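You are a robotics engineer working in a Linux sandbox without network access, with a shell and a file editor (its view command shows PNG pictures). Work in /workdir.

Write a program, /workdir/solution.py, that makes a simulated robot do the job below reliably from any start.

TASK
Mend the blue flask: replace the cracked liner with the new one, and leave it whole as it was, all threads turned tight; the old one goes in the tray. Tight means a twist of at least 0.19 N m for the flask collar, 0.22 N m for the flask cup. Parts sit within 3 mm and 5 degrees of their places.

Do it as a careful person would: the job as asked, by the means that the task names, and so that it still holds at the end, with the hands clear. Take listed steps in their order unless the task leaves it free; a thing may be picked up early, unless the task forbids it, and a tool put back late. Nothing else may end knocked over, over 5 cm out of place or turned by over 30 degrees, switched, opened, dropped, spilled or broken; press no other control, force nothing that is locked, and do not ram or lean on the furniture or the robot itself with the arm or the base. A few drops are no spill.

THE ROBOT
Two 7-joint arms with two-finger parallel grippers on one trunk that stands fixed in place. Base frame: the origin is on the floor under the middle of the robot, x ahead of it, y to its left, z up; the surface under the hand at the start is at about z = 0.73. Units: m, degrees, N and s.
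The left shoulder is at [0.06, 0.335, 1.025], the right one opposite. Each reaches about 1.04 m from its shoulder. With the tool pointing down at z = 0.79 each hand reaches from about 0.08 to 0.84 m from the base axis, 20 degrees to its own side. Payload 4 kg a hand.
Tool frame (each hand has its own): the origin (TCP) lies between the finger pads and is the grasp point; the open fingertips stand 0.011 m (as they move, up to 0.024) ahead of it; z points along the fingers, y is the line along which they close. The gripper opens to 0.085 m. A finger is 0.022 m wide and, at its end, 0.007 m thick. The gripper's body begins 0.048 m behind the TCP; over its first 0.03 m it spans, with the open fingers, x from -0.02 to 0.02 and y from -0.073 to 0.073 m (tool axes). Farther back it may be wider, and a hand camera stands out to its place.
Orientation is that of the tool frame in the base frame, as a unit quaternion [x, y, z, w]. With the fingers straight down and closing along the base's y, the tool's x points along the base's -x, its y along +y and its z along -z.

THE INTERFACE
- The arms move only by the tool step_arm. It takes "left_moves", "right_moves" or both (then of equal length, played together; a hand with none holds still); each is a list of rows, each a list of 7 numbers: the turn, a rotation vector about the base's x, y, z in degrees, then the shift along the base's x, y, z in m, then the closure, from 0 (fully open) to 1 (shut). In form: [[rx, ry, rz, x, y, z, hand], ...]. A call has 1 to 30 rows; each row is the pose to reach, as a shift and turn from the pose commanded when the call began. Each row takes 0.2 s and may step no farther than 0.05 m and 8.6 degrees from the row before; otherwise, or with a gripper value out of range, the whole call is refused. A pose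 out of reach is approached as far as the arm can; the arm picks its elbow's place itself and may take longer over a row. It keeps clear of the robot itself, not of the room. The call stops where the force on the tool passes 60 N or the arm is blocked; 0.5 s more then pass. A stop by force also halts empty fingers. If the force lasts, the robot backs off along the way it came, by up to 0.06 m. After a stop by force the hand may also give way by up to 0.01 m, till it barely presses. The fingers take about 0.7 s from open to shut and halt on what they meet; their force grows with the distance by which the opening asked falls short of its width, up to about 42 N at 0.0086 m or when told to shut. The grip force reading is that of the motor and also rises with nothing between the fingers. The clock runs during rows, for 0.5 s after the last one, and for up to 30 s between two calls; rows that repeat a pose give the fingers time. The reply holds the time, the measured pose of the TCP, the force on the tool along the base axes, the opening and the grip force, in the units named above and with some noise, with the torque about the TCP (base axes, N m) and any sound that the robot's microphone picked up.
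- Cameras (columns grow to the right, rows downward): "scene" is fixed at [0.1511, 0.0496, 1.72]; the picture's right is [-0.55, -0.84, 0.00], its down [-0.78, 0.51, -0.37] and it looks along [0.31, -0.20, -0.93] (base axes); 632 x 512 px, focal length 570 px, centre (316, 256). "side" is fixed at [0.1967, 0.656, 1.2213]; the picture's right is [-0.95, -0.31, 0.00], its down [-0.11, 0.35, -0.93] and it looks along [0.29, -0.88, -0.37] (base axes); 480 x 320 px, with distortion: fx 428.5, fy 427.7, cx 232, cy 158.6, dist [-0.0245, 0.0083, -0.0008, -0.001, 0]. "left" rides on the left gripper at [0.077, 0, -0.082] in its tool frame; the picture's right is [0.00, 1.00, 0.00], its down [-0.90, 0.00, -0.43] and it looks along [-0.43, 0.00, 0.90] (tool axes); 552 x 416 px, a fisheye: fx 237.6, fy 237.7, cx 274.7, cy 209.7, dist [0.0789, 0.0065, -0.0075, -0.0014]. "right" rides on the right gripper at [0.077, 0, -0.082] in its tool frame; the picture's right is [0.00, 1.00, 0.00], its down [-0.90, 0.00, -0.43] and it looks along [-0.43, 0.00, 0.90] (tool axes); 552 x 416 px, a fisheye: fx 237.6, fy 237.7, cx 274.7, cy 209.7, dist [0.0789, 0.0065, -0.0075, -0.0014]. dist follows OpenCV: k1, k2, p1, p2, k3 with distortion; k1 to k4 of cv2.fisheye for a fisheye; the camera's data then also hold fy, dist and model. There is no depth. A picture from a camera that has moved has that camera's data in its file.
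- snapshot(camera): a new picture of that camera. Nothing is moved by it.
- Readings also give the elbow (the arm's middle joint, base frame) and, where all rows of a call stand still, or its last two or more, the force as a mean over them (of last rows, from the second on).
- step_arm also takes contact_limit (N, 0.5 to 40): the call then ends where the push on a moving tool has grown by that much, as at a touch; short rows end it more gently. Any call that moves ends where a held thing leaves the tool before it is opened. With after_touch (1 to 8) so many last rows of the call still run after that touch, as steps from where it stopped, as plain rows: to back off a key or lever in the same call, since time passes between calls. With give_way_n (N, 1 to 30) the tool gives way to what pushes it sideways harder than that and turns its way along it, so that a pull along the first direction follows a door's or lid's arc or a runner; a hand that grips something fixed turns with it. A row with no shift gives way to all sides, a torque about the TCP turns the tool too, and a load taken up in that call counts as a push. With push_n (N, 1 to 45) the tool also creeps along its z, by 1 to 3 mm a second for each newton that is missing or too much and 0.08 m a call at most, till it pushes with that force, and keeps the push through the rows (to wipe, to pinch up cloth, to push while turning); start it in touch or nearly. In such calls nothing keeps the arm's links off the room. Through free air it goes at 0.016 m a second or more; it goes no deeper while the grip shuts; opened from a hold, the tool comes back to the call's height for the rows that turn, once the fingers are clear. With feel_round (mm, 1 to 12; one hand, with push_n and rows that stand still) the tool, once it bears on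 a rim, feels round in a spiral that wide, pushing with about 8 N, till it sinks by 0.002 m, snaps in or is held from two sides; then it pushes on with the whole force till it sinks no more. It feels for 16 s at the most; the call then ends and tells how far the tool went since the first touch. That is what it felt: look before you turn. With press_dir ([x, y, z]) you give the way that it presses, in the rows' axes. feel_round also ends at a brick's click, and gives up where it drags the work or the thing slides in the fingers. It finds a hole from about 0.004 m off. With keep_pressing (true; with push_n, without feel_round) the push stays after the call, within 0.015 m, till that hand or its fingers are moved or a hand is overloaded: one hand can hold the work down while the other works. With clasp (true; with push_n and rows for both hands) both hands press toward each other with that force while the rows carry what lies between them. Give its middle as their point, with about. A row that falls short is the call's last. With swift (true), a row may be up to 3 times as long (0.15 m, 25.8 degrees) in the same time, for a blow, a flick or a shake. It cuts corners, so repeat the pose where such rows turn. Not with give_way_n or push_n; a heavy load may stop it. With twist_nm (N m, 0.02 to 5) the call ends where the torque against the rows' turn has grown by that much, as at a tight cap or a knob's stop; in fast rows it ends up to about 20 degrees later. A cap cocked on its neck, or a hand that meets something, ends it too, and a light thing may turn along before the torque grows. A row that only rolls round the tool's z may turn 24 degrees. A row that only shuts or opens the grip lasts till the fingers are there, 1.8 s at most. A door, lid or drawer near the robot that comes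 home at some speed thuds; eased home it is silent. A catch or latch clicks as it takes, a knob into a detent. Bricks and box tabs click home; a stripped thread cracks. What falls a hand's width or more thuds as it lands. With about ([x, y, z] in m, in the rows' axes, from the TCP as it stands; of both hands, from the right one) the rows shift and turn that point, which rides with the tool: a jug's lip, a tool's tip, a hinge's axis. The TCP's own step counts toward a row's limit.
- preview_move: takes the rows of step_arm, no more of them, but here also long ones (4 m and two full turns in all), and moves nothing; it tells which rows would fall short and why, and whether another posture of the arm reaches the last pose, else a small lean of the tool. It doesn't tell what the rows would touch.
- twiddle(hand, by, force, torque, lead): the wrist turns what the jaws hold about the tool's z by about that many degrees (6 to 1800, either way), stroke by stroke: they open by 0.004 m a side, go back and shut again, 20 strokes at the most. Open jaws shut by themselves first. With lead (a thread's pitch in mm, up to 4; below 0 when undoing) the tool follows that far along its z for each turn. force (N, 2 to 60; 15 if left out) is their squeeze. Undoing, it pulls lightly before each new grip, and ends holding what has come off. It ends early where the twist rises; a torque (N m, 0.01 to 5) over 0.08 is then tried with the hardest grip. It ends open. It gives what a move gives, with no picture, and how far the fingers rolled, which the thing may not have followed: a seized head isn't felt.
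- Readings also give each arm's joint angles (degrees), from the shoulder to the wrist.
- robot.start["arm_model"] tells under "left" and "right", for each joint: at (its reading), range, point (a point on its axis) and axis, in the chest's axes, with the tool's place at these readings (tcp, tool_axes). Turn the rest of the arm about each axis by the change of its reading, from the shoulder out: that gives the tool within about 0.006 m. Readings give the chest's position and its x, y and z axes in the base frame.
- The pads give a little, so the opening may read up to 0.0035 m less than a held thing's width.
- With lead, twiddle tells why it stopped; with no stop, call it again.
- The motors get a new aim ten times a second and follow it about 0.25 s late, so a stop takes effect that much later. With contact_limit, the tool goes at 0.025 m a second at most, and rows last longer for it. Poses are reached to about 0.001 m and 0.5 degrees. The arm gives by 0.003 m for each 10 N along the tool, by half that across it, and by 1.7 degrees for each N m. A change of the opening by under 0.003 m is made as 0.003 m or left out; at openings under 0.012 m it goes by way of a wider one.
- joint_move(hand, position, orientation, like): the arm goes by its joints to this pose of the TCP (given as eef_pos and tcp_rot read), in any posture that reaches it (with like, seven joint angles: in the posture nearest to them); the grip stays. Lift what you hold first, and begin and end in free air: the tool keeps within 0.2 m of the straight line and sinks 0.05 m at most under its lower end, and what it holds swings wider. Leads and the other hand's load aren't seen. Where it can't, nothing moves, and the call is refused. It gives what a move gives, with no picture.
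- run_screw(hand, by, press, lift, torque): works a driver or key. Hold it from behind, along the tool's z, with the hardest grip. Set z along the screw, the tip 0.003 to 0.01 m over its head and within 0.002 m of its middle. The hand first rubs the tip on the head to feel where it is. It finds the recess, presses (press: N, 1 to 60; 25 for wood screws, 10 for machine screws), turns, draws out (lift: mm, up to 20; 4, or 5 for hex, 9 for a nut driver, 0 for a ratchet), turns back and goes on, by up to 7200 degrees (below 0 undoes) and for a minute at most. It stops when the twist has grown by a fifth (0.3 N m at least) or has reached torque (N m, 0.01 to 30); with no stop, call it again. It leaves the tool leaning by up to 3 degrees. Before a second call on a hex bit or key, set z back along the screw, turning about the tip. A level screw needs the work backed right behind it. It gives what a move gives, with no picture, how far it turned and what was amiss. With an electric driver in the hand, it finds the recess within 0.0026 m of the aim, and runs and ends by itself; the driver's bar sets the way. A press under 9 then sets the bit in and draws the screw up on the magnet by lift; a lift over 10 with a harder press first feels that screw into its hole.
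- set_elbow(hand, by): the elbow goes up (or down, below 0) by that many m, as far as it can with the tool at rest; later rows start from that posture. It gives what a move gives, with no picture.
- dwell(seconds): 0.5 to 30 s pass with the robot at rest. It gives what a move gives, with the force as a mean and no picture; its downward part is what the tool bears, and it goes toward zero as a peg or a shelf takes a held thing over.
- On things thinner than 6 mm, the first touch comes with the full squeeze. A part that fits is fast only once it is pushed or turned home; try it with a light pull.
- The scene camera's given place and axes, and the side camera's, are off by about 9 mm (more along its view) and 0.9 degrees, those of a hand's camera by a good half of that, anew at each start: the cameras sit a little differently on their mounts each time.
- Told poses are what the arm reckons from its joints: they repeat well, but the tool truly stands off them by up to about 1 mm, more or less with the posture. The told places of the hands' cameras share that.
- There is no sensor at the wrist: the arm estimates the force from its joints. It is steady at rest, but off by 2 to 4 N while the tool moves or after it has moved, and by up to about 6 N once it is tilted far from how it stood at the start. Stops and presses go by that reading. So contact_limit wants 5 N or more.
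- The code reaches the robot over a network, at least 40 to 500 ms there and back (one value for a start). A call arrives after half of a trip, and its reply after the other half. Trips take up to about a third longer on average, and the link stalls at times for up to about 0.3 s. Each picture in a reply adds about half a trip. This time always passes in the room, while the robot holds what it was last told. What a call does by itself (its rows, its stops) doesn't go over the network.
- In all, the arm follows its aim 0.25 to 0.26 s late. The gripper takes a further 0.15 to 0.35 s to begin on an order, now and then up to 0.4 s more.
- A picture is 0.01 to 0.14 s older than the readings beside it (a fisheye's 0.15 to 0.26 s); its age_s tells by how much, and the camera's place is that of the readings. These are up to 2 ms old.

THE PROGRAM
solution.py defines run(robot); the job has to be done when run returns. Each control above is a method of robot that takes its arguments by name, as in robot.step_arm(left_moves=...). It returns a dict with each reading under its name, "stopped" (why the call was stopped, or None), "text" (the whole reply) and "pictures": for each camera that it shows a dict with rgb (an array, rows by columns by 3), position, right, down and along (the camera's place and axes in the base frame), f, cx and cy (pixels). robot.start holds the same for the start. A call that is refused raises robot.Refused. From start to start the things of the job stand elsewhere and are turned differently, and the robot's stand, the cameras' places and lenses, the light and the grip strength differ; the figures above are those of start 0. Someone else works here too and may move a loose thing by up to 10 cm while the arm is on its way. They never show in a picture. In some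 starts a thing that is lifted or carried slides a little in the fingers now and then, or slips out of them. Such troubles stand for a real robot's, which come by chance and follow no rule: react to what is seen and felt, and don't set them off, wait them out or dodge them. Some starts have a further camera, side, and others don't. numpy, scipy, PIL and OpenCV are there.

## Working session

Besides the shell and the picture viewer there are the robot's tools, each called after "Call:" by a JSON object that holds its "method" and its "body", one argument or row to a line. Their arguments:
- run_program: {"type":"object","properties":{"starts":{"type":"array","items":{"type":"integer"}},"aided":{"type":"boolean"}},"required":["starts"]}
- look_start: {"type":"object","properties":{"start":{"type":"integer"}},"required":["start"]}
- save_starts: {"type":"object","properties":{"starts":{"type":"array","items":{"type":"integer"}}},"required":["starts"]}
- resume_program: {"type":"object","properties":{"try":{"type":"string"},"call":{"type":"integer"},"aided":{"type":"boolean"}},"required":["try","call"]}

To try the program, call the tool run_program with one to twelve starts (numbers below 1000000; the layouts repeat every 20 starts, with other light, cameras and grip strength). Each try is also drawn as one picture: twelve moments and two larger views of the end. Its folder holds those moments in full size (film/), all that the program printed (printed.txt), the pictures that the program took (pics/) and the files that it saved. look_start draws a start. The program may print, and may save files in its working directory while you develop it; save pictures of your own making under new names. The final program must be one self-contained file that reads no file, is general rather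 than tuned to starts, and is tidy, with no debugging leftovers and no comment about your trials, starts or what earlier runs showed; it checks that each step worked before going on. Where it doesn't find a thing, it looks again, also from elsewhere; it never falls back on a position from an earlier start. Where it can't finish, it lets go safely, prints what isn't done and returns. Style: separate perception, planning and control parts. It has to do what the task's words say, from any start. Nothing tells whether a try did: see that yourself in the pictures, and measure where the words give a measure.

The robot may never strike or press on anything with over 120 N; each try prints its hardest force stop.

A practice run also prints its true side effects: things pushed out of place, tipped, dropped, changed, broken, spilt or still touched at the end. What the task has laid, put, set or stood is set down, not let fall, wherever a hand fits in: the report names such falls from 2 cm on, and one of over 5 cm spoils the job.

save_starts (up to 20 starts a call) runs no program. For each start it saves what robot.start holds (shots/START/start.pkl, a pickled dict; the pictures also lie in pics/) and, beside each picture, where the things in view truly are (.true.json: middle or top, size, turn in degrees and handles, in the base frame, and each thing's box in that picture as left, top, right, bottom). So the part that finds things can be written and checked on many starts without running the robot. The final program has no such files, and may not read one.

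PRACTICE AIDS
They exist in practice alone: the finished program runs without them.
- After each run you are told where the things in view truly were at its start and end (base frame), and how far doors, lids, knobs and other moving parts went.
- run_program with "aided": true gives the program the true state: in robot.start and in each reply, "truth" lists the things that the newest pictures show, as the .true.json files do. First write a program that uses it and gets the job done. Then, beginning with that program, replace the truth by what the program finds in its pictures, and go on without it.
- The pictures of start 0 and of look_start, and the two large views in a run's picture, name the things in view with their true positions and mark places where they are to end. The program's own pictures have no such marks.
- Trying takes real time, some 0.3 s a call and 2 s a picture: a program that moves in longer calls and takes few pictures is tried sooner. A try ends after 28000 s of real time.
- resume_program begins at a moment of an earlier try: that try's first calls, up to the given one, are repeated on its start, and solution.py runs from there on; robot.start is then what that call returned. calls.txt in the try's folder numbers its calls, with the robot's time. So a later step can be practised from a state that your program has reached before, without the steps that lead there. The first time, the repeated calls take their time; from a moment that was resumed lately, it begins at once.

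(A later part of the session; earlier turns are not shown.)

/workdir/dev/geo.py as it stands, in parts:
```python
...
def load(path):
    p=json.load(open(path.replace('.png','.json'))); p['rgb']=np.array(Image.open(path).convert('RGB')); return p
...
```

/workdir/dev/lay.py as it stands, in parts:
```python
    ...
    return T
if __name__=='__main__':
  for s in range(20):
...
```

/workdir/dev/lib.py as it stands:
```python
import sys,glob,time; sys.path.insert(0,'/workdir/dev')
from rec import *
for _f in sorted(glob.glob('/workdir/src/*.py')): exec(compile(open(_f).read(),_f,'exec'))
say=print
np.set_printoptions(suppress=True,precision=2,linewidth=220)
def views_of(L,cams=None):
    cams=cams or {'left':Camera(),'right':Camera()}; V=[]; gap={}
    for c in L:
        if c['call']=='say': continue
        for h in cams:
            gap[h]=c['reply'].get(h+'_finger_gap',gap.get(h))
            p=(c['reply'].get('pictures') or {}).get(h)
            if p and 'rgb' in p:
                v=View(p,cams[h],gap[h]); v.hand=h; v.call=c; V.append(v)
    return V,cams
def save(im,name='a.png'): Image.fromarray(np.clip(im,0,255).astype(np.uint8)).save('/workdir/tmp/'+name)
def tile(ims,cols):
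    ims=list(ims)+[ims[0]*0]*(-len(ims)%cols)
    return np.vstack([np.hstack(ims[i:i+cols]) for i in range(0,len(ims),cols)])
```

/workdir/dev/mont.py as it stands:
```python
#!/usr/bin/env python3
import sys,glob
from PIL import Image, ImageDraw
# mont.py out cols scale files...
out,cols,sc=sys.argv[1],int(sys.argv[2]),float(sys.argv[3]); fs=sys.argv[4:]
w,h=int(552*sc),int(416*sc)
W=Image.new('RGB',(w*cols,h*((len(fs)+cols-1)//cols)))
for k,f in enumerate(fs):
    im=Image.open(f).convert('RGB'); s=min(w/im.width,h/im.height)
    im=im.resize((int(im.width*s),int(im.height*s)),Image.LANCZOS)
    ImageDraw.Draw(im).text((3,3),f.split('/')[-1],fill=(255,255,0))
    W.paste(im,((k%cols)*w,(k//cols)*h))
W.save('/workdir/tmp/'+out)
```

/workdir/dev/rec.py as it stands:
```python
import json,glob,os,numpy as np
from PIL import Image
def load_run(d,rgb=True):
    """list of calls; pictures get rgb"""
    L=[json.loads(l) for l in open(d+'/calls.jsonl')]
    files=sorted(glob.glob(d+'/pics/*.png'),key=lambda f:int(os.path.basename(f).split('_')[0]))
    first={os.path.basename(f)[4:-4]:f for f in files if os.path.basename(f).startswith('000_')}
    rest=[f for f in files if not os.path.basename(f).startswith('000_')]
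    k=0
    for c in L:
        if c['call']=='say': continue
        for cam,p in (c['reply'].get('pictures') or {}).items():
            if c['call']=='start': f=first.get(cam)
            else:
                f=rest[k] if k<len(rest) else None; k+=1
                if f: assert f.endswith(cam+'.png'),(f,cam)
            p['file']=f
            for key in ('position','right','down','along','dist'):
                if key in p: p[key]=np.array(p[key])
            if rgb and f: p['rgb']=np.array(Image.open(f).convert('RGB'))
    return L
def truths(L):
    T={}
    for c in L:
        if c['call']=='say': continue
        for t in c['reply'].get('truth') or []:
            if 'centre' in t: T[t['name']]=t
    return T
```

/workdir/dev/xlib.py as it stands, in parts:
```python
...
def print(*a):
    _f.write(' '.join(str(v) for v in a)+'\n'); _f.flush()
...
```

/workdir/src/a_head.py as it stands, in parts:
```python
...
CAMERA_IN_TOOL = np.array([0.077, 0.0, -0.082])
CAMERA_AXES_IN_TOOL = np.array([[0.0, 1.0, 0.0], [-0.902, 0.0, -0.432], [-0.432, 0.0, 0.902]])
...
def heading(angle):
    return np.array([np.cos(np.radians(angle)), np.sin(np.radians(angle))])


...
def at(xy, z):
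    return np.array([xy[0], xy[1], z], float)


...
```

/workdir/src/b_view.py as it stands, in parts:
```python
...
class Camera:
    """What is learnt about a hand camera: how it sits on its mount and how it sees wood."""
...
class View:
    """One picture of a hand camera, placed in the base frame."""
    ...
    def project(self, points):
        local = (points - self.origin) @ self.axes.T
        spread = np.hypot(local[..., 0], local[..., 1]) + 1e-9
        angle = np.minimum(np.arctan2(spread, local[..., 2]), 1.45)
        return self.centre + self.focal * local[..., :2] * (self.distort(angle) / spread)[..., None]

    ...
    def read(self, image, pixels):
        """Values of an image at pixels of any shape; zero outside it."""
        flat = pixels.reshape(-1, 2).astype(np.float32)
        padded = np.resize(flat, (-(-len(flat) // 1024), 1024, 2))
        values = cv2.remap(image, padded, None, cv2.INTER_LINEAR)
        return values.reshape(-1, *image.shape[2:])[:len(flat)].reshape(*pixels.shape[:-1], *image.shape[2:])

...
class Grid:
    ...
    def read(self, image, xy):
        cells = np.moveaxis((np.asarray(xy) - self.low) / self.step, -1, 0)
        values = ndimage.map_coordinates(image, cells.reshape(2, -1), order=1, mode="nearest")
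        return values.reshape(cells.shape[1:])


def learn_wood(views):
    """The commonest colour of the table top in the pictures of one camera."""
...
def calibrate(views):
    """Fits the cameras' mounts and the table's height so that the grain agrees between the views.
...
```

Call:
{"method": "run_program", "body": {
  "starts": [9,110,111,112,113,114,115,116,117,118,119],
  "aided": true
}}

```text
start 9: the program ran to its end; ended at 22 s after 17 calls; force stops 0; side effects: none; picture: runs/013_start9/film.png
truly, at the start (base frame, m): flask casing middle [0.416, 0.104, 0.805], turned -72.0 degrees; new liner middle [0.551, 0.118, 0.817], turned -117.0 degrees; flask cup middle [0.416, 0.104, 0.896], turned -72.0 degrees; tray top [0.515, -0.19, 0.734], turned -90.0 degrees; lemon box middle [0.565, 0.405, 0.739], turned -4.0 degrees
truly, at the end (base frame, m): flask casing middle [0.416, 0.104, 0.805], turned -72.0 degrees; new liner middle [0.551, 0.118, 0.817], turned -117.0 degrees; flask cup middle [0.416, 0.104, 0.896], turned -72.0 degrees; tray top [0.515, -0.19, 0.734], turned -90.0 degrees; tray middle [0.515, -0.19, 0.745], turned -90.0 degrees; lemon box middle [0.565, 0.405, 0.739], turned -4.0 degrees; teal mailer right inner wall middle [0.445, 0.508, 0.731], turned to -0.0 degrees (shut 90.0, open 0.0)
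truly, parts that move: teal mailer right inner wall turns from 90 (shut) to 0 (open) degrees: -0 at the start, -0 to -0 on the way, -0 at the end; teal mailer right wall top turns from 90 (shut) to 0 (open) degrees: -0 at the start, -0 to -0 on the way, -0 at the end

start 110: the program ran to its end; ended at 30 s after 17 calls; force stops 0; side effects: none; picture: runs/013_start110/film.png
truly, at the start (base frame, m): flask casing middle [0.385, 0.064, 0.805], turned -71.0 degrees; new liner middle [0.482, 0.164, 0.817], turned -47.0 degrees; flask cup middle [0.385, 0.064, 0.896], turned -71.0 degrees; tray top [0.468, -0.137, 0.734], turned -27.0 degrees; tray middle [0.468, -0.137, 0.745], turned -27.0 degrees; lemon box middle [0.465, 0.305, 0.739], turned -4.0 degrees; leaflet middle [0.751, -0.19, 0.863], turned -91.0 degrees
truly, at the end (base frame, m): flask casing middle [0.385, 0.064, 0.805], turned -71.0 degrees; new liner middle [0.482, 0.164, 0.817], turned -47.0 degrees; flask cup middle [0.385, 0.064, 0.896], turned -71.0 degrees; tray top [0.468, -0.137, 0.734], turned -27.0 degrees; tray middle [0.468, -0.137, 0.745], turned -27.0 degrees; lemon box middle [0.465, 0.305, 0.739], turned -4.0 degrees; lime box middle [0.485, 0.385, 0.739], turned 3.0 degrees; teal mailer right inner wall middle [0.345, 0.408, 0.731], turned to -0.0 degrees (shut 90.0, open 0.0); teal mailer right wall top middle [0.345, 0.435, 0.731], turned to -0.0 degrees (shut 90.0, open 0.0); teal mailer right back ear middle [0.417, 0.469, 0.731], turned to 0.0 degrees (shut 90.0, open 0.0); leaflet middle [0.751, -0.19, 0.863], turned -91.0 degrees; teal mailer right outer wall middle [0.345, 0.462, 0.731], turned to -0.0 degrees (shut 90.0, open 0.0);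 teal mailer right lid wing middle [0.493, 0.477, 0.731], turned to 0.0 degrees (shut 90.0, open 0.0); teal mailer right front ear middle [0.273, 0.469, 0.731], turned to -0.0 degrees (shut 90.0, open 0.0)
truly, parts that move: teal mailer right inner wall turns from 90 (shut) to 0 (open) degrees: -0 at the start, -0 to -0 on the way, -0 at the end; teal mailer right wall top turns from 90 (shut) to 0 (open) degrees: -0 at the start, -0 to -0 on the way, -0 at the end; teal mailer right back ear turns from 90 (shut) to 0 (open) degrees: 0 at the start, 0 to 0 on the way, 0 at the end; teal mailer right outer wall turns from 90 (shut) to 0 (open) degrees: -0 at the start, -0 to -0 on the way, -0 at the end; teal mailer right lid wing turns from 90 (shut) to 0 (open) degrees: 0 at the start, 0 to 0 on the way, 0 at the end; teal mailer right front ear turns from 90 (shut) to 0 (open) degrees: -0 at the start, -0 to -0 on the way, -0 at the end

start 111: the program ran to its end; ended at 22 s after 17 calls; force stops 0; side effects: none; picture: runs/013_start111/film.png
truly, at the start (base frame, m): flask casing middle [0.618, 0.045, 0.805], turned -73.0 degrees; new liner middle [0.496, 0.075, 0.817], turned 47.0 degrees; flask cup middle [0.618, 0.045, 0.896], turned -73.0 degrees; tray top [0.515, -0.19, 0.734], turned -90.0 degrees; tray middle [0.515, -0.19, 0.745], turned -90.0 degrees; lemon box middle [0.565, 0.405, 0.739], turned -4.0 degrees
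truly, at the end (base frame, m): flask casing middle [0.618, 0.045, 0.805], turned -73.0 degrees; new liner middle [0.496, 0.075, 0.817], turned 47.0 degrees; flask cup middle [0.618, 0.045, 0.896], turned -73.0 degrees; tray top [0.515, -0.19, 0.734], turned -90.0 degrees; tray middle [0.515, -0.19, 0.745], turned -90.0 degrees; lemon box middle [0.565, 0.405, 0.739], turned -4.0 degrees; teal mailer right inner wall middle [0.445, 0.508, 0.731], turned to -0.0 degrees (shut 90.0, open 0.0)
truly, parts that move: teal mailer right inner wall turns from 90 (shut) to 0 (open) degrees: -0 at the start, -0 to -0 on the way, -0 at the end; teal mailer right wall top turns from 90 (shut) to 0 (open) degrees: -0 at the start, -0 to -0 on the way, -0 at the end

start 112: the program ran to its end; ended at 22 s after 17 calls; force stops 0; side effects: none; picture: runs/013_start112/film.png
truly, at the start (base frame, m): flask casing middle [0.381, 0.167, 0.805], turned -21.0 degrees; new liner middle [0.357, -0.024, 0.817], turned -121.0 degrees; flask cup middle [0.381, 0.167, 0.896], turned -21.0 degrees; tray top [0.415, -0.19, 0.734], turned -90.0 degrees; lemon box middle [0.465, 0.405, 0.739], turned -4.0 degrees; lime box middle [0.485, 0.485, 0.739], turned 3.0 degrees; tray middle [0.415, -0.19, 0.745], turned -90.0 degrees; teal mailer right inner wall middle [0.345, 0.508, 0.731], turned to -0.0 degrees (shut 90.0, open 0.0); teal mailer right wall top middle [0.345, 0.535, 0.731], turned to -0.0 degrees (shut 90.0, open 0.0); leaflet middle [0.698, -0.044, 0.863], turned -93.0 degrees; teal mailer right back ear middle [0.417, 0.569, 0.731], turned to 0.0 degrees (shut 90.0, open 0.0); teal mailer right outer wall middle [0.345, 0.562, 0.731], turned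 to -0.0 degrees (shut 90.0, open 0.0); teal mailer right lid wing middle [0.493, 0.577, 0.731], turned to 0.0 degrees (shut 90.0, open 0.0)
truly, at the end (base frame, m): flask casing middle [0.381, 0.167, 0.805], turned -21.0 degrees; new liner middle [0.357, -0.024, 0.817], turned -121.0 degrees; flask cup middle [0.381, 0.167, 0.896], turned -21.0 degrees; tray top [0.415, -0.19, 0.734], turned -90.0 degrees; tray middle [0.415, -0.19, 0.745], turned -90.0 degrees; lemon box middle [0.465, 0.405, 0.739], turned -4.0 degrees; leaflet middle [0.698, -0.044, 0.863], turned -93.0 degrees; lime box middle [0.485, 0.485, 0.739], turned 3.0 degrees; teal mailer right inner wall middle [0.345, 0.508, 0.731], turned to -0.0 degrees (shut 90.0, open 0.0)
truly, parts that move: teal mailer right inner wall turns from 90 (shut) to 0 (open) degrees: -0 at the start, -0 to -0 on the way, -0 at the end; teal mailer right wall top turns from 90 (shut) to 0 (open) degrees: -0 at the start, -0 to -0 on the way, -0 at the end; teal mailer right back ear turns from 90 (shut) to 0 (open) degrees: 0 at the start, 0 to 0 on the way, 0 at the end; teal mailer right outer wall turns from 90 (shut) to 0 (open) degrees: -0 at the start, -0 to -0 on the way, -0 at the end; teal mailer right lid wing turns from 90 (shut) to 0 (open) degrees: 0 at the start, 0 to 0 on the way, 0 at the end

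start 113: the program ran to its end; ended at 24 s after 17 calls; force stops 0; side effects: none; picture: runs/013_start113/film.png
truly, at the start (base frame, m): flask casing middle [0.536, 0.073, 0.805], turned -88.0 degrees; new liner middle [0.437, 0.057, 0.817], turned 158.0 degrees; flask cup middle [0.536, 0.073, 0.896], turned -88.0 degrees; tray top [0.477, -0.08, 0.734], turned 92.0 degrees
truly, at the end (base frame, m): flask casing middle [0.536, 0.073, 0.805], turned -88.0 degrees; new liner middle [0.437, 0.057, 0.817], turned 158.0 degrees; flask cup middle [0.536, 0.073, 0.896], turned -88.0 degrees; tray top [0.477, -0.08, 0.734], turned 92.0 degrees; lemon box middle [0.515, 0.255, 0.739], turned -4.0 degrees; tray middle [0.477, -0.08, 0.745], turned 92.0 degrees; teal mailer right inner wall middle [0.395, 0.358, 0.731], turned to -0.0 degrees (shut 90.0, open 0.0); lime box middle [0.535, 0.335, 0.739], turned 3.0 degrees; teal mailer right wall top middle [0.395, 0.385, 0.731], turned to -0.0 degrees (shut 90.0, open 0.0); teal mailer right outer wall middle [0.395, 0.412, 0.731], turned to -0.0 degrees (shut 90.0, open 0.0); teal mailer right back ear middle [0.467, 0.419, 0.731], turned to 0.0 degrees (shut 90.0, open 0.0); teal mailer right front ear middle [0.323, 0.419, 0.731], turned to -0.0 degrees (shut 90.0, open 0.0); teal mailer right lid wing middle [0.543, 0.427, 0.731], turned to 0.0 degrees (shut 90.0, open 0.0); leaflet middle [0.774, -0.143, 0.863], turned -90.0 degrees; teal mailer middle [0.395, 0.52, 0.731], turned -90.0 degrees
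truly, parts that move: teal mailer right inner wall turns from 90 (shut) to 0 (open) degrees: -0 at the start, -0 to -0 on the way, -0 at the end; teal mailer right wall top turns from 90 (shut) to 0 (open) degrees: -0 at the start, -0 to -0 on the way, -0 at the end; teal mailer right outer wall turns from 90 (shut) to 0 (open) degrees: -0 at the start, -0 to -0 on the way, -0 at the end; teal mailer right back ear turns from 90 (shut) to 0 (open) degrees: 0 at the start, 0 to 0 on the way, 0 at the end; teal mailer right front ear turns from 90 (shut) to 0 (open) degrees: -0 at the start, -0 to -0 on the way, -0 at the end; teal mailer right lid wing turns from 90 (shut) to 0 (open) degrees: 0 at the start, 0 to 0 on the way, 0 at the end; teal mailer lid turns from 90 (shut) to 0 (open) degrees: -0 at the start, -0 to -0 on the way, -0 at the end; teal mailer back wall turns from 90 (shut) to 0 (open) degrees: -0 at the start, -0 to -0 on the way, -0 at the end

start 114: the program ran to its end; ended at 36 s after 17 calls; force stops 0; side effects: none; picture: runs/013_start114/film.png
truly, at the start (base frame, m): flask casing middle [0.51, 0.164, 0.805], turned -94.0 degrees; new liner middle [0.527, 0.247, 0.817], turned 124.0 degrees; flask cup middle [0.51, 0.164, 0.896], turned -94.0 degrees; tray top [0.328, 0.045, 0.734], turned 18.0 degrees; lemon box middle [0.465, 0.405, 0.739], turned -4.0 degrees; lime box middle [0.485, 0.485, 0.739], turned 3.0 degrees; tray middle [0.328, 0.045, 0.745], turned 18.0 degrees; teal mailer right inner wall middle [0.345, 0.508, 0.731], turned to -0.0 degrees (shut 90.0, open 0.0); teal mailer right wall top middle [0.345, 0.535, 0.731], turned to -0.0 degrees (shut 90.0, open 0.0); teal mailer right back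 ear middle [0.417, 0.569, 0.731], turned to 0.0 degrees (shut 90.0, open 0.0); teal mailer right outer wall middle [0.345, 0.562, 0.731], turned to -0.0 degrees (shut 90.0, open 0.0); teal mailer right lid wing middle [0.493, 0.577, 0.731], turned to 0.0 degrees (shut 90.0, open 0.0)
truly, at the end (base frame, m): flask casing middle [0.51, 0.164, 0.805], turned -94.0 degrees; new liner middle [0.527, 0.247, 0.817], turned 124.0 degrees; flask cup middle [0.51, 0.164, 0.896], turned -94.0 degrees; tray top [0.328, 0.045, 0.734], turned 18.0 degrees; lemon box middle [0.465, 0.405, 0.739], turned -4.0 degrees; leaflet middle [0.722, -0.097, 0.863], turned -91.0 degrees; tray middle [0.328, 0.045, 0.745], turned 18.0 degrees; lime box middle [0.485, 0.485, 0.739], turned 3.0 degrees; teal mailer right inner wall middle [0.345, 0.508, 0.731], turned to -0.0 degrees (shut 90.0, open 0.0)
truly, parts that move: teal mailer right inner wall turns from 90 (shut) to 0 (open) degrees: -0 at the start, -0 to -0 on the way, -0 at the end; teal mailer right wall top turns from 90 (shut) to 0 (open) degrees: -0 at the start, -0 to -0 on the way, -0 at the end; teal mailer right back ear turns from 90 (shut) to 0 (open) degrees: 0 at the start, 0 to 0 on the way, 0 at the end; teal mailer right outer wall turns from 90 (shut) to 0 (open) degrees: -0 at the start, -0 to -0 on the way, -0 at the end; teal mailer right lid wing turns from 90 (shut) to 0 (open) degrees: 0 at the start, 0 to 0 on the way, 0 at the end

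start 115: the program ran to its end; ended at 23 s after 17 calls; force stops 0; side effects: none; picture: runs/013_start115/film.png
truly, at the start (base frame, m): flask casing middle [0.373, -0.029, 0.805], turned -73.0 degrees; new liner middle [0.544, 0.205, 0.817], turned -100.0 degrees; flask cup middle [0.373, -0.029, 0.896], turned -73.0 degrees; tray top [0.415, -0.19, 0.734], turned -90.0 degrees; tray middle [0.415, -0.19, 0.745], turned -90.0 degrees; leaflet middle [0.705, -0.101, 0.863], turned -92.0 degrees; lemon box middle [0.465, 0.405, 0.739], turned -4.0 degrees
truly, at the end (base frame, m): flask casing middle [0.373, -0.029, 0.805], turned -73.0 degrees; new liner middle [0.544, 0.205, 0.817], turned -100.0 degrees; flask cup middle [0.373, -0.029, 0.896], turned -73.0 degrees; tray top [0.415, -0.19, 0.734], turned -90.0 degrees; tray middle [0.415, -0.19, 0.745], turned -90.0 degrees; lemon box middle [0.465, 0.405, 0.739], turned -4.0 degrees; leaflet middle [0.705, -0.101, 0.863], turned -92.0 degrees; lime box middle [0.485, 0.485, 0.739], turned 3.0 degrees; teal mailer right inner wall middle [0.345, 0.508, 0.731], turned to -0.0 degrees (shut 90.0, open 0.0)
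truly, parts that move: teal mailer right inner wall turns from 90 (shut) to 0 (open) degrees: -0 at the start, -0 to -0 on the way, -0 at the end

start 116: the program ran to its end; ended at 26 s after 17 calls; force stops 0; side effects: none; picture: runs/013_start116/film.png
truly, at the start (base frame, m): flask casing middle [0.351, -0.032, 0.805], turned -20.0 degrees; new liner middle [0.466, 0.006, 0.817], turned -112.0 degrees; flask cup middle [0.351, -0.032, 0.896], turned -20.0 degrees; tray top [0.415, -0.24, 0.734], turned -90.0 degrees; tray middle [0.415, -0.24, 0.745], turned -90.0 degrees
truly, at the end (base frame, m): flask casing middle [0.351, -0.032, 0.805], turned -20.0 degrees; new liner middle [0.466, 0.006, 0.817], turned -112.0 degrees; flask cup middle [0.351, -0.032, 0.896], turned -20.0 degrees; tray top [0.415, -0.24, 0.734], turned -90.0 degrees; tray middle [0.415, -0.24, 0.745], turned -90.0 degrees; lemon box middle [0.465, 0.355, 0.739], turned -4.0 degrees; lime box middle [0.485, 0.435, 0.739], turned 3.0 degrees; teal mailer right inner wall middle [0.345, 0.458, 0.731], turned to -0.0 degrees (shut 90.0, open 0.0); leaflet middle [0.711, 0.015, 0.863], turned -107.0 degrees; teal mailer right wall top middle [0.345, 0.485, 0.731], turned to -0.0 degrees (shut 90.0, open 0.0); teal mailer right back ear middle [0.417, 0.519, 0.731], turned to 0.0 degrees (shut 90.0, open 0.0); teal mailer right outer wall middle [0.345, 0.512, 0.731], turned to -0.0 degrees (shut 90.0, open 0.0)
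truly, parts that move: teal mailer right inner wall turns from 90 (shut) to 0 (open) degrees: -0 at the start, -0 to -0 on the way, -0 at the end; teal mailer right wall top turns from 90 (shut) to 0 (open) degrees: -0 at the start, -0 to -0 on the way, -0 at the end; teal mailer right lid wing turns from 90 (shut) to 0 (open) degrees: 0 at the start, 0 to 0 on the way, 0 at the end; teal mailer right back ear turns from 90 (shut) to 0 (open) degrees: 0 at the start, 0 to 0 on the way, 0 at the end; teal mailer right outer wall turns from 90 (shut) to 0 (open) degrees: -0 at the start, -0 to -0 on the way, -0 at the end

start 117: the program ran to its end; ended at 23 s after 17 calls; force stops 0; side effects: none; picture: runs/013_start117/film.png
truly, at the start (base frame, m): flask casing middle [0.594, 0.086, 0.805], turned -73.0 degrees; new liner middle [0.478, 0.119, 0.817], turned 102.0 degrees; flask cup middle [0.594, 0.086, 0.896], turned -73.0 degrees; tray top [0.515, -0.19, 0.734], turned -90.0 degrees; tray middle [0.515, -0.19, 0.745], turned -90.0 degrees; lemon box middle [0.565, 0.405, 0.739], turned -4.0 degrees
truly, at the end (base frame, m): flask casing middle [0.594, 0.086, 0.805], turned -73.0 degrees; new liner middle [0.478, 0.119, 0.817], turned 102.0 degrees; flask cup middle [0.594, 0.086, 0.896], turned -73.0 degrees; tray top [0.515, -0.19, 0.734], turned -90.0 degrees; tray middle [0.515, -0.19, 0.745], turned -90.0 degrees; lemon box middle [0.565, 0.405, 0.739], turned -4.0 degrees; teal mailer right inner wall middle [0.445, 0.508, 0.731], turned to -0.0 degrees (shut 90.0, open 0.0)
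truly, parts that move: teal mailer right inner wall turns from 90 (shut) to 0 (open) degrees: -0 at the start, -0 to -0 on the way, -0 at the end; teal mailer right wall top turns from 90 (shut) to 0 (open) degrees: -0 at the start, -0 to -0 on the way, -0 at the end

start 118: the program ran to its end; ended at 22 s after 17 calls; force stops 0; side effects: none; picture: runs/013_start118/film.png
truly, at the start (base frame, m): flask casing middle [0.593, 0.078, 0.805], turned -109.0 degrees; new liner middle [0.436, 0.014, 0.817], turned 150.0 degrees; flask cup middle [0.593, 0.078, 0.896], turned -109.0 degrees; tray top [0.515, -0.19, 0.734], turned -90.0 degrees; tray middle [0.515, -0.19, 0.745], turned -90.0 degrees; lemon box middle [0.565, 0.405, 0.739], turned -4.0 degrees
truly, at the end (base frame, m): flask casing middle [0.593, 0.078, 0.805], turned -109.0 degrees; new liner middle [0.436, 0.014, 0.817], turned 150.0 degrees; flask cup middle [0.593, 0.078, 0.896], turned -109.0 degrees; tray top [0.515, -0.19, 0.734], turned -90.0 degrees; tray middle [0.515, -0.19, 0.745], turned -90.0 degrees; lemon box middle [0.565, 0.405, 0.739], turned -4.0 degrees; teal mailer right inner wall middle [0.445, 0.508, 0.731], turned to -0.0 degrees (shut 90.0, open 0.0)
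truly, parts that move: teal mailer right inner wall turns from 90 (shut) to 0 (open) degrees: -0 at the start, -0 to -0 on the way, -0 at the end; teal mailer right wall top turns from 90 (shut) to 0 (open) degrees: -0 at the start, -0 to -0 on the way, -0 at the end

start 119: the program ran to its end; ended at 29 s after 17 calls; force stops 0; side effects: none; picture: runs/013_start119/film.png
truly, at the start (base frame, m): flask casing middle [0.485, -0.036, 0.805], turned -116.0 degrees; new liner middle [0.466, 0.122, 0.817], turned 170.0 degrees; flask cup middle [0.485, -0.036, 0.896], turned -116.0 degrees; tray top [0.415, -0.19, 0.734], turned -90.0 degrees
truly, at the end (base frame, m): flask casing middle [0.485, -0.036, 0.805], turned -116.0 degrees; new liner middle [0.466, 0.122, 0.817], turned 170.0 degrees; flask cup middle [0.485, -0.036, 0.896], turned -116.0 degrees; tray top [0.415, -0.19, 0.734], turned -90.0 degrees; tray middle [0.415, -0.19, 0.745], turned -90.0 degrees; leaflet middle [0.673, -0.087, 0.863], turned -92.0 degrees; lemon box middle [0.465, 0.405, 0.739], turned -4.0 degrees; lime box middle [0.485, 0.485, 0.739], turned 3.0 degrees; teal mailer right inner wall middle [0.345, 0.508, 0.731], turned to -0.0 degrees (shut 90.0, open 0.0)
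truly, parts that move: teal mailer right inner wall turns from 90 (shut) to 0 (open) degrees: -0 at the start, -0 to -0 on the way, -0 at the end
```

```bash
cd /workdir; cat > dev/t1.py <<'E'
exec(open('/workdir/dev/lib.py').read())
import pickle,os
db=pickle.load(open('/workdir/tmp/cal.pkl','rb')) if os.path.exists('/workdir/tmp/cal.pkl') else {}
for d in sorted(glob.glob(f'/workdir/runs/{sys.argv[1]}*')):
    L=load_run(d); V,C=views_of(L); t0=time.time()
    for h in C: C[h].wood=learn_wood([v for v in V if v.hand==h])
    r=calibrate(V)
    print(d[-8:],'table %.4f'%r[0],r[1],C['left'].mount*[1,1,1,1e3,1e3,1e3],C['right'].mount*[1,1,1,1e3,1e3,1e3],'%.1fs'%(time.time()-t0))
    db[d]={h:(C[h].mount,C[h].wood) for h in C}
pickle.dump(db,open('/workdir/tmp/cal.pkl','wb'))
E
python dev/t1.py 013 | grep -v ^calib; python dev/mont.py a.png 4 0.75 $(ls runs/013_start114/pics/*{left,right}.png | sort -t/ -k4)
```

```text
start110 table 0.7298 3158 [  0.22  -0.09  -0.06  -3.03  -0.44 -15.7 ] [ 0.42  0.36 -0.36  2.94 -2.33 -8.53] 4.6s
start111 table 0.7308 2317 [-0.15 -0.12  0.45 -4.67  2.4   6.73] [ 0.2  -0.22  0.01 -3.74  1.7  -7.03] 3.8s
start112 table 0.7302 2171 [ 0.07 -0.08 -0.18  6.35 -1.25  4.01] [-0.12  0.16  0.13  4.01 -1.49 -3.68] 3.8s
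start113 table 0.7321 2187 [ 0.1   0.08  0.58 -1.04  2.67  4.31] [ 0.66  0.14  0.35  1.18  4.5  -4.11] 3.7s
start114 table 0.7300 2445 [-0.06 -0.   -0.32 -1.8  -0.56 -0.13] [-0.41  0.71 -0.29 -4.   -2.59 -3.61] 3.8s
start115 table 0.7306 2111 [ 0.14 -0.3  -0.09  2.81 -0.62  1.19] [-0.65 -0.04  0.61  4.09  1.13 -5.49] 3.9s
start116 table 0.7311 2228 [-0.13  0.32  0.32  0.87  2.27 -3.89] [0.1  0.37 0.64 0.49 0.66 4.83] 3.9s
start117 table 0.7305 2241 [-0.06  0.63  0.07 -2.01 -0.6   2.14] [-0.04  0.34  0.35 -1.89 -0.31 -0.74] 4.0s
start118 table 0.7320 2610 [-0.66 -0.11  0.11  1.2   3.01 13.11] [ 0.26 -0.21  0.48  9.21  2.18  1.12] 4.2s
start119 table 0.7309 1635 [ 0.05  0.15  0.07  1.66 -2.87  2.03] [-0.47 -0.28 -0.01  2.61  4.29  4.  ] 3.6s
3_start9 table 0.7308 2329 [-0.08 -0.34  0.29 -1.14 -1.21  0.05] [ 0.02 -0.19  0.59  2.91 -1.18  3.57] 4.0s
```

View /workdir/tmp/a.png

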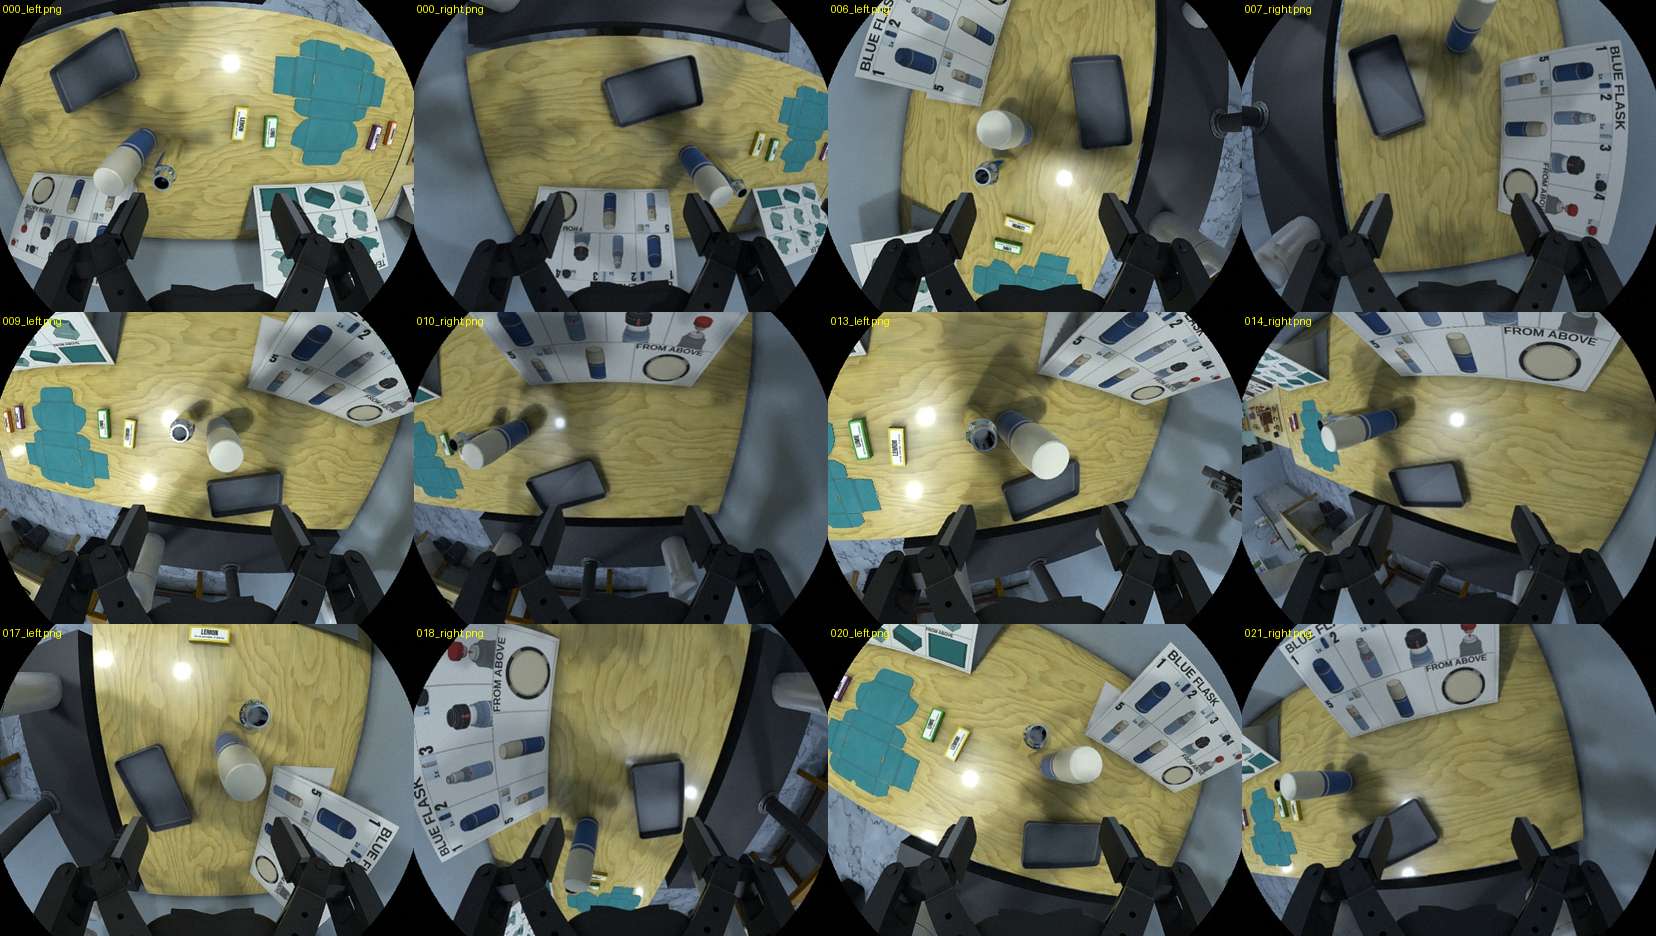

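```bash
cd /workdir; cat > dev/t2.py <<'E'
exec(open('/workdir/dev/lib.py').read())
import pickle,geo
db=pickle.load(open('/workdir/tmp/cal.pkl','rb'))['/workdir/runs/013_start9']
C={h:Camera() for h in db}
for h in db: C[h].mount,C[h].wood=db[h]
def old(run,name,gap=0.085):
    p=geo.load(f'/workdir/runs/{run}_start9/pics/{name}.png'); v=View(p,C[name.split('_')[1]],gap); return v
def unwrap(v,c,z0,z1,sc=5000):
    d=v.origin[:2]-c; D=np.linalg.norm(d); d/=D; n=np.array([-d[1],d[0]])
    r,z=np.meshgrid(np.arange(-0.04,0.04,1/sc),np.arange(z1,z0,-1/sc))
    ca=abs(r)/D; sa=np.sqrt(1-ca*ca)
    P=np.dstack([c+(abs(r)*ca)[...,None]*d+(r*sa)[...,None]*n,z+0.7305])
    im=v.read(v.picture['rgb'],v.project(P)).astype(float); im=np.ascontiguousarray((255*(im/255)**0.7).astype(np.uint8))
    for x in range(-40,40,5): 
        for zz in range(int(z0*1000),int(z1*1000),5): cv2.circle(im,(int((x/1000+0.04)*sc),int((z1-zz/1000)*sc)),1 if (x%10 or zz%10) else 2,(255,0,0) if x else (0,255,0),-1)
    for zz in range(int(z0*1000),int(z1*1000),10): cv2.putText(im,str(zz),(0,int((z1-zz/1000)*sc)+4),0,0.4,(255,255,0))
    return im
if __name__=='__main__':
    c=np.array([0.4162,0.1043])
    save(np.hstack([unwrap(old('002','006_left'),np.array([0.416,0.104]),0.09,0.22),unwrap(old('004','036_left'),c,0.09,0.22),unwrap(old('006','122_left'),c,0.09,0.22),unwrap(old('006','141_left'),c,0.09,0.22),unwrap(old('002','006_left'),np.array([0.551,0.118]),0.09,0.22)]))
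E
python dev/t2.py
```

```text
(no output)
```

View /workdir/tmp/a.png

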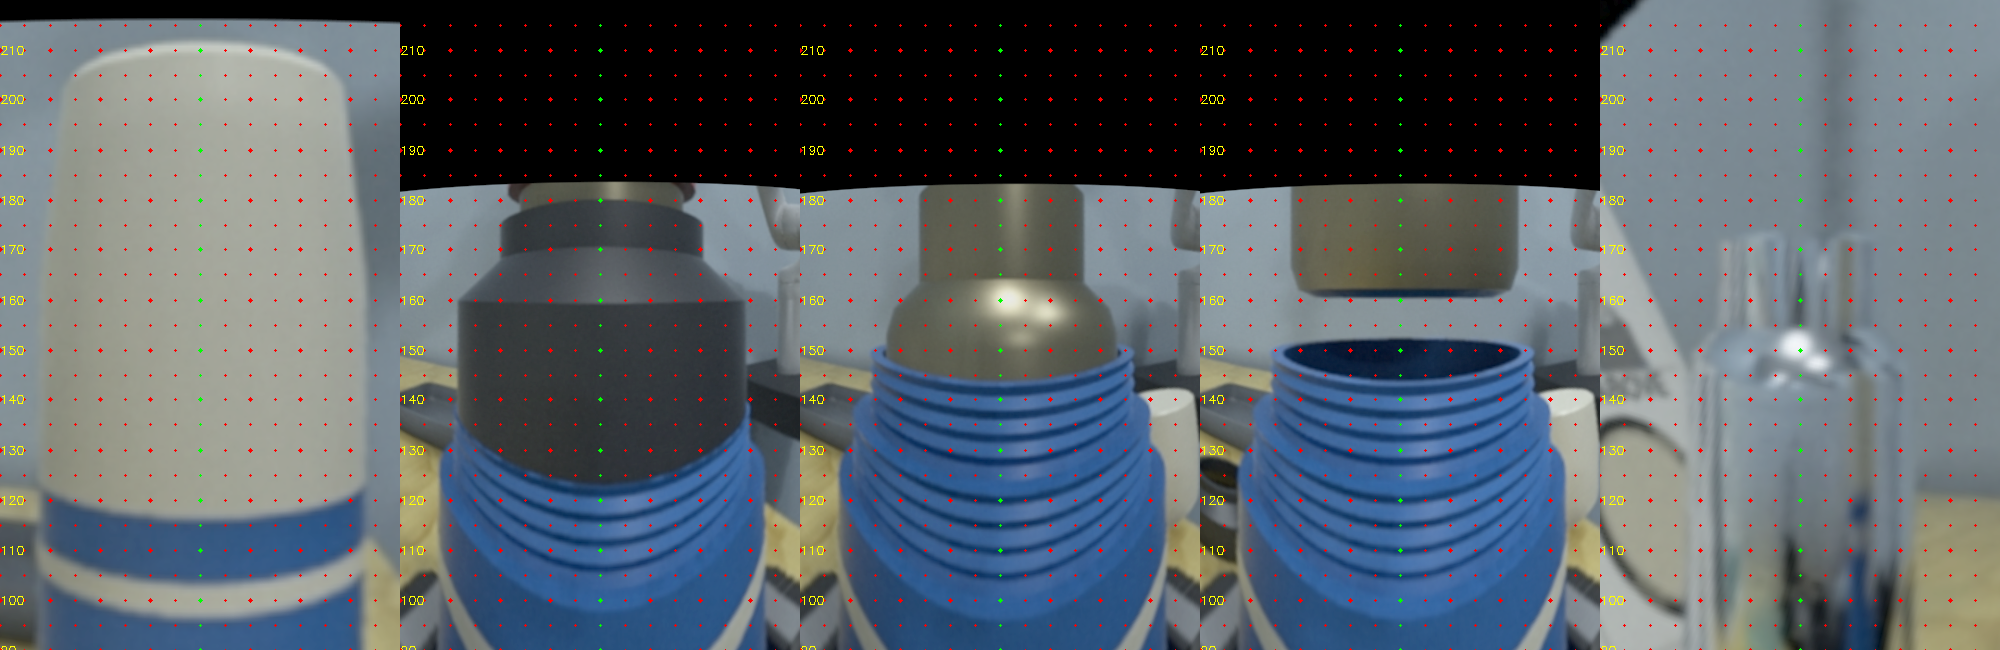

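```bash
cd /workdir; cat > dev/t3.py <<'E'
exec(open('/workdir/dev/t2.py').read().split("if __name__")[0])
def top(v,c,z,R=0.036,n=240,rings=()):
    g=np.linspace(R,-R,n); X,Y=np.meshgrid(g,g,indexing='ij')
    im=v.read(v.picture['rgb'],v.project(np.dstack([c[0]+X,c[1]+Y,X*0+z]))).astype(float); im=np.ascontiguousarray((255*(im/255)**0.7).astype(np.uint8))
    for r in rings:
        for a in range(0,360,30): cv2.circle(im,tuple(np.round((n-1)/2*(1+heading(a)*r/R)).astype(int).tolist()),1,(255,0,0),-1)
    return im
def tcp(v): return v.told_origin-(CAMERA_IN_TOOL@CAMERA_AXES_IN_TOOL.T)@v.told_axes
c=np.array([0.4162,0.1043]); ims=[]
ims.append(top(old('006','154_right'),(0.551,0.118),0.9045,rings=(0.0165,0.0135)))
v=old('006','160_right'); ims.append(top(v,tcp(v),tcp(v)[2]-0.0055,rings=(0.0165,0.0135)))
ims.append(top(old('006','132_right'),c,0.9125,rings=(0.0165,0.0135)))
v=old('006','140_right'); ims.append(top(v,tcp(v),tcp(v)[2]-0.0055,rings=(0.0165,0.0135)))
ims.append(top(old('006','151_right'),c,0.8805,rings=(0.024,0.0263)))
ims.append(top(old('006','129_right'),(0.52,-0.02),0.7675,rings=(0.0175,0.0203)))
ims.append(top(old('004','052_right'),c,0.9285,rings=(0.019,)))
ims.append(top(old('004','045_right'),(0.30,-0.05),0.8105,rings=(0.025,0.028)))
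cal=pickle.load(open('/workdir/tmp/cal.pkl','rb'))
for d in ('110','113','115','118'):
    d=f'/workdir/runs/013_start{d}'; L=load_run(d); T=truths(L); CC={h:Camera() for h in db}
    for h in CC: CC[h].mount,CC[h].wood=cal[d][h]
    V,_=views_of(L,CC); n=T['new liner']['centre']
    V=[v for v in V if v.read(v.clear,v.project(at(n,0.904)[None]))[0]>0.5]
    V.sort(key=lambda v:np.linalg.norm(v.origin[:2]-n[:2]))
    ims+=[top(v,n,0.9045,rings=(0.0165,0.0135)) for v in (V*2)[:8]]
save(tile(ims,8))
E
python dev/t3.py
```

```text
(no output)
```

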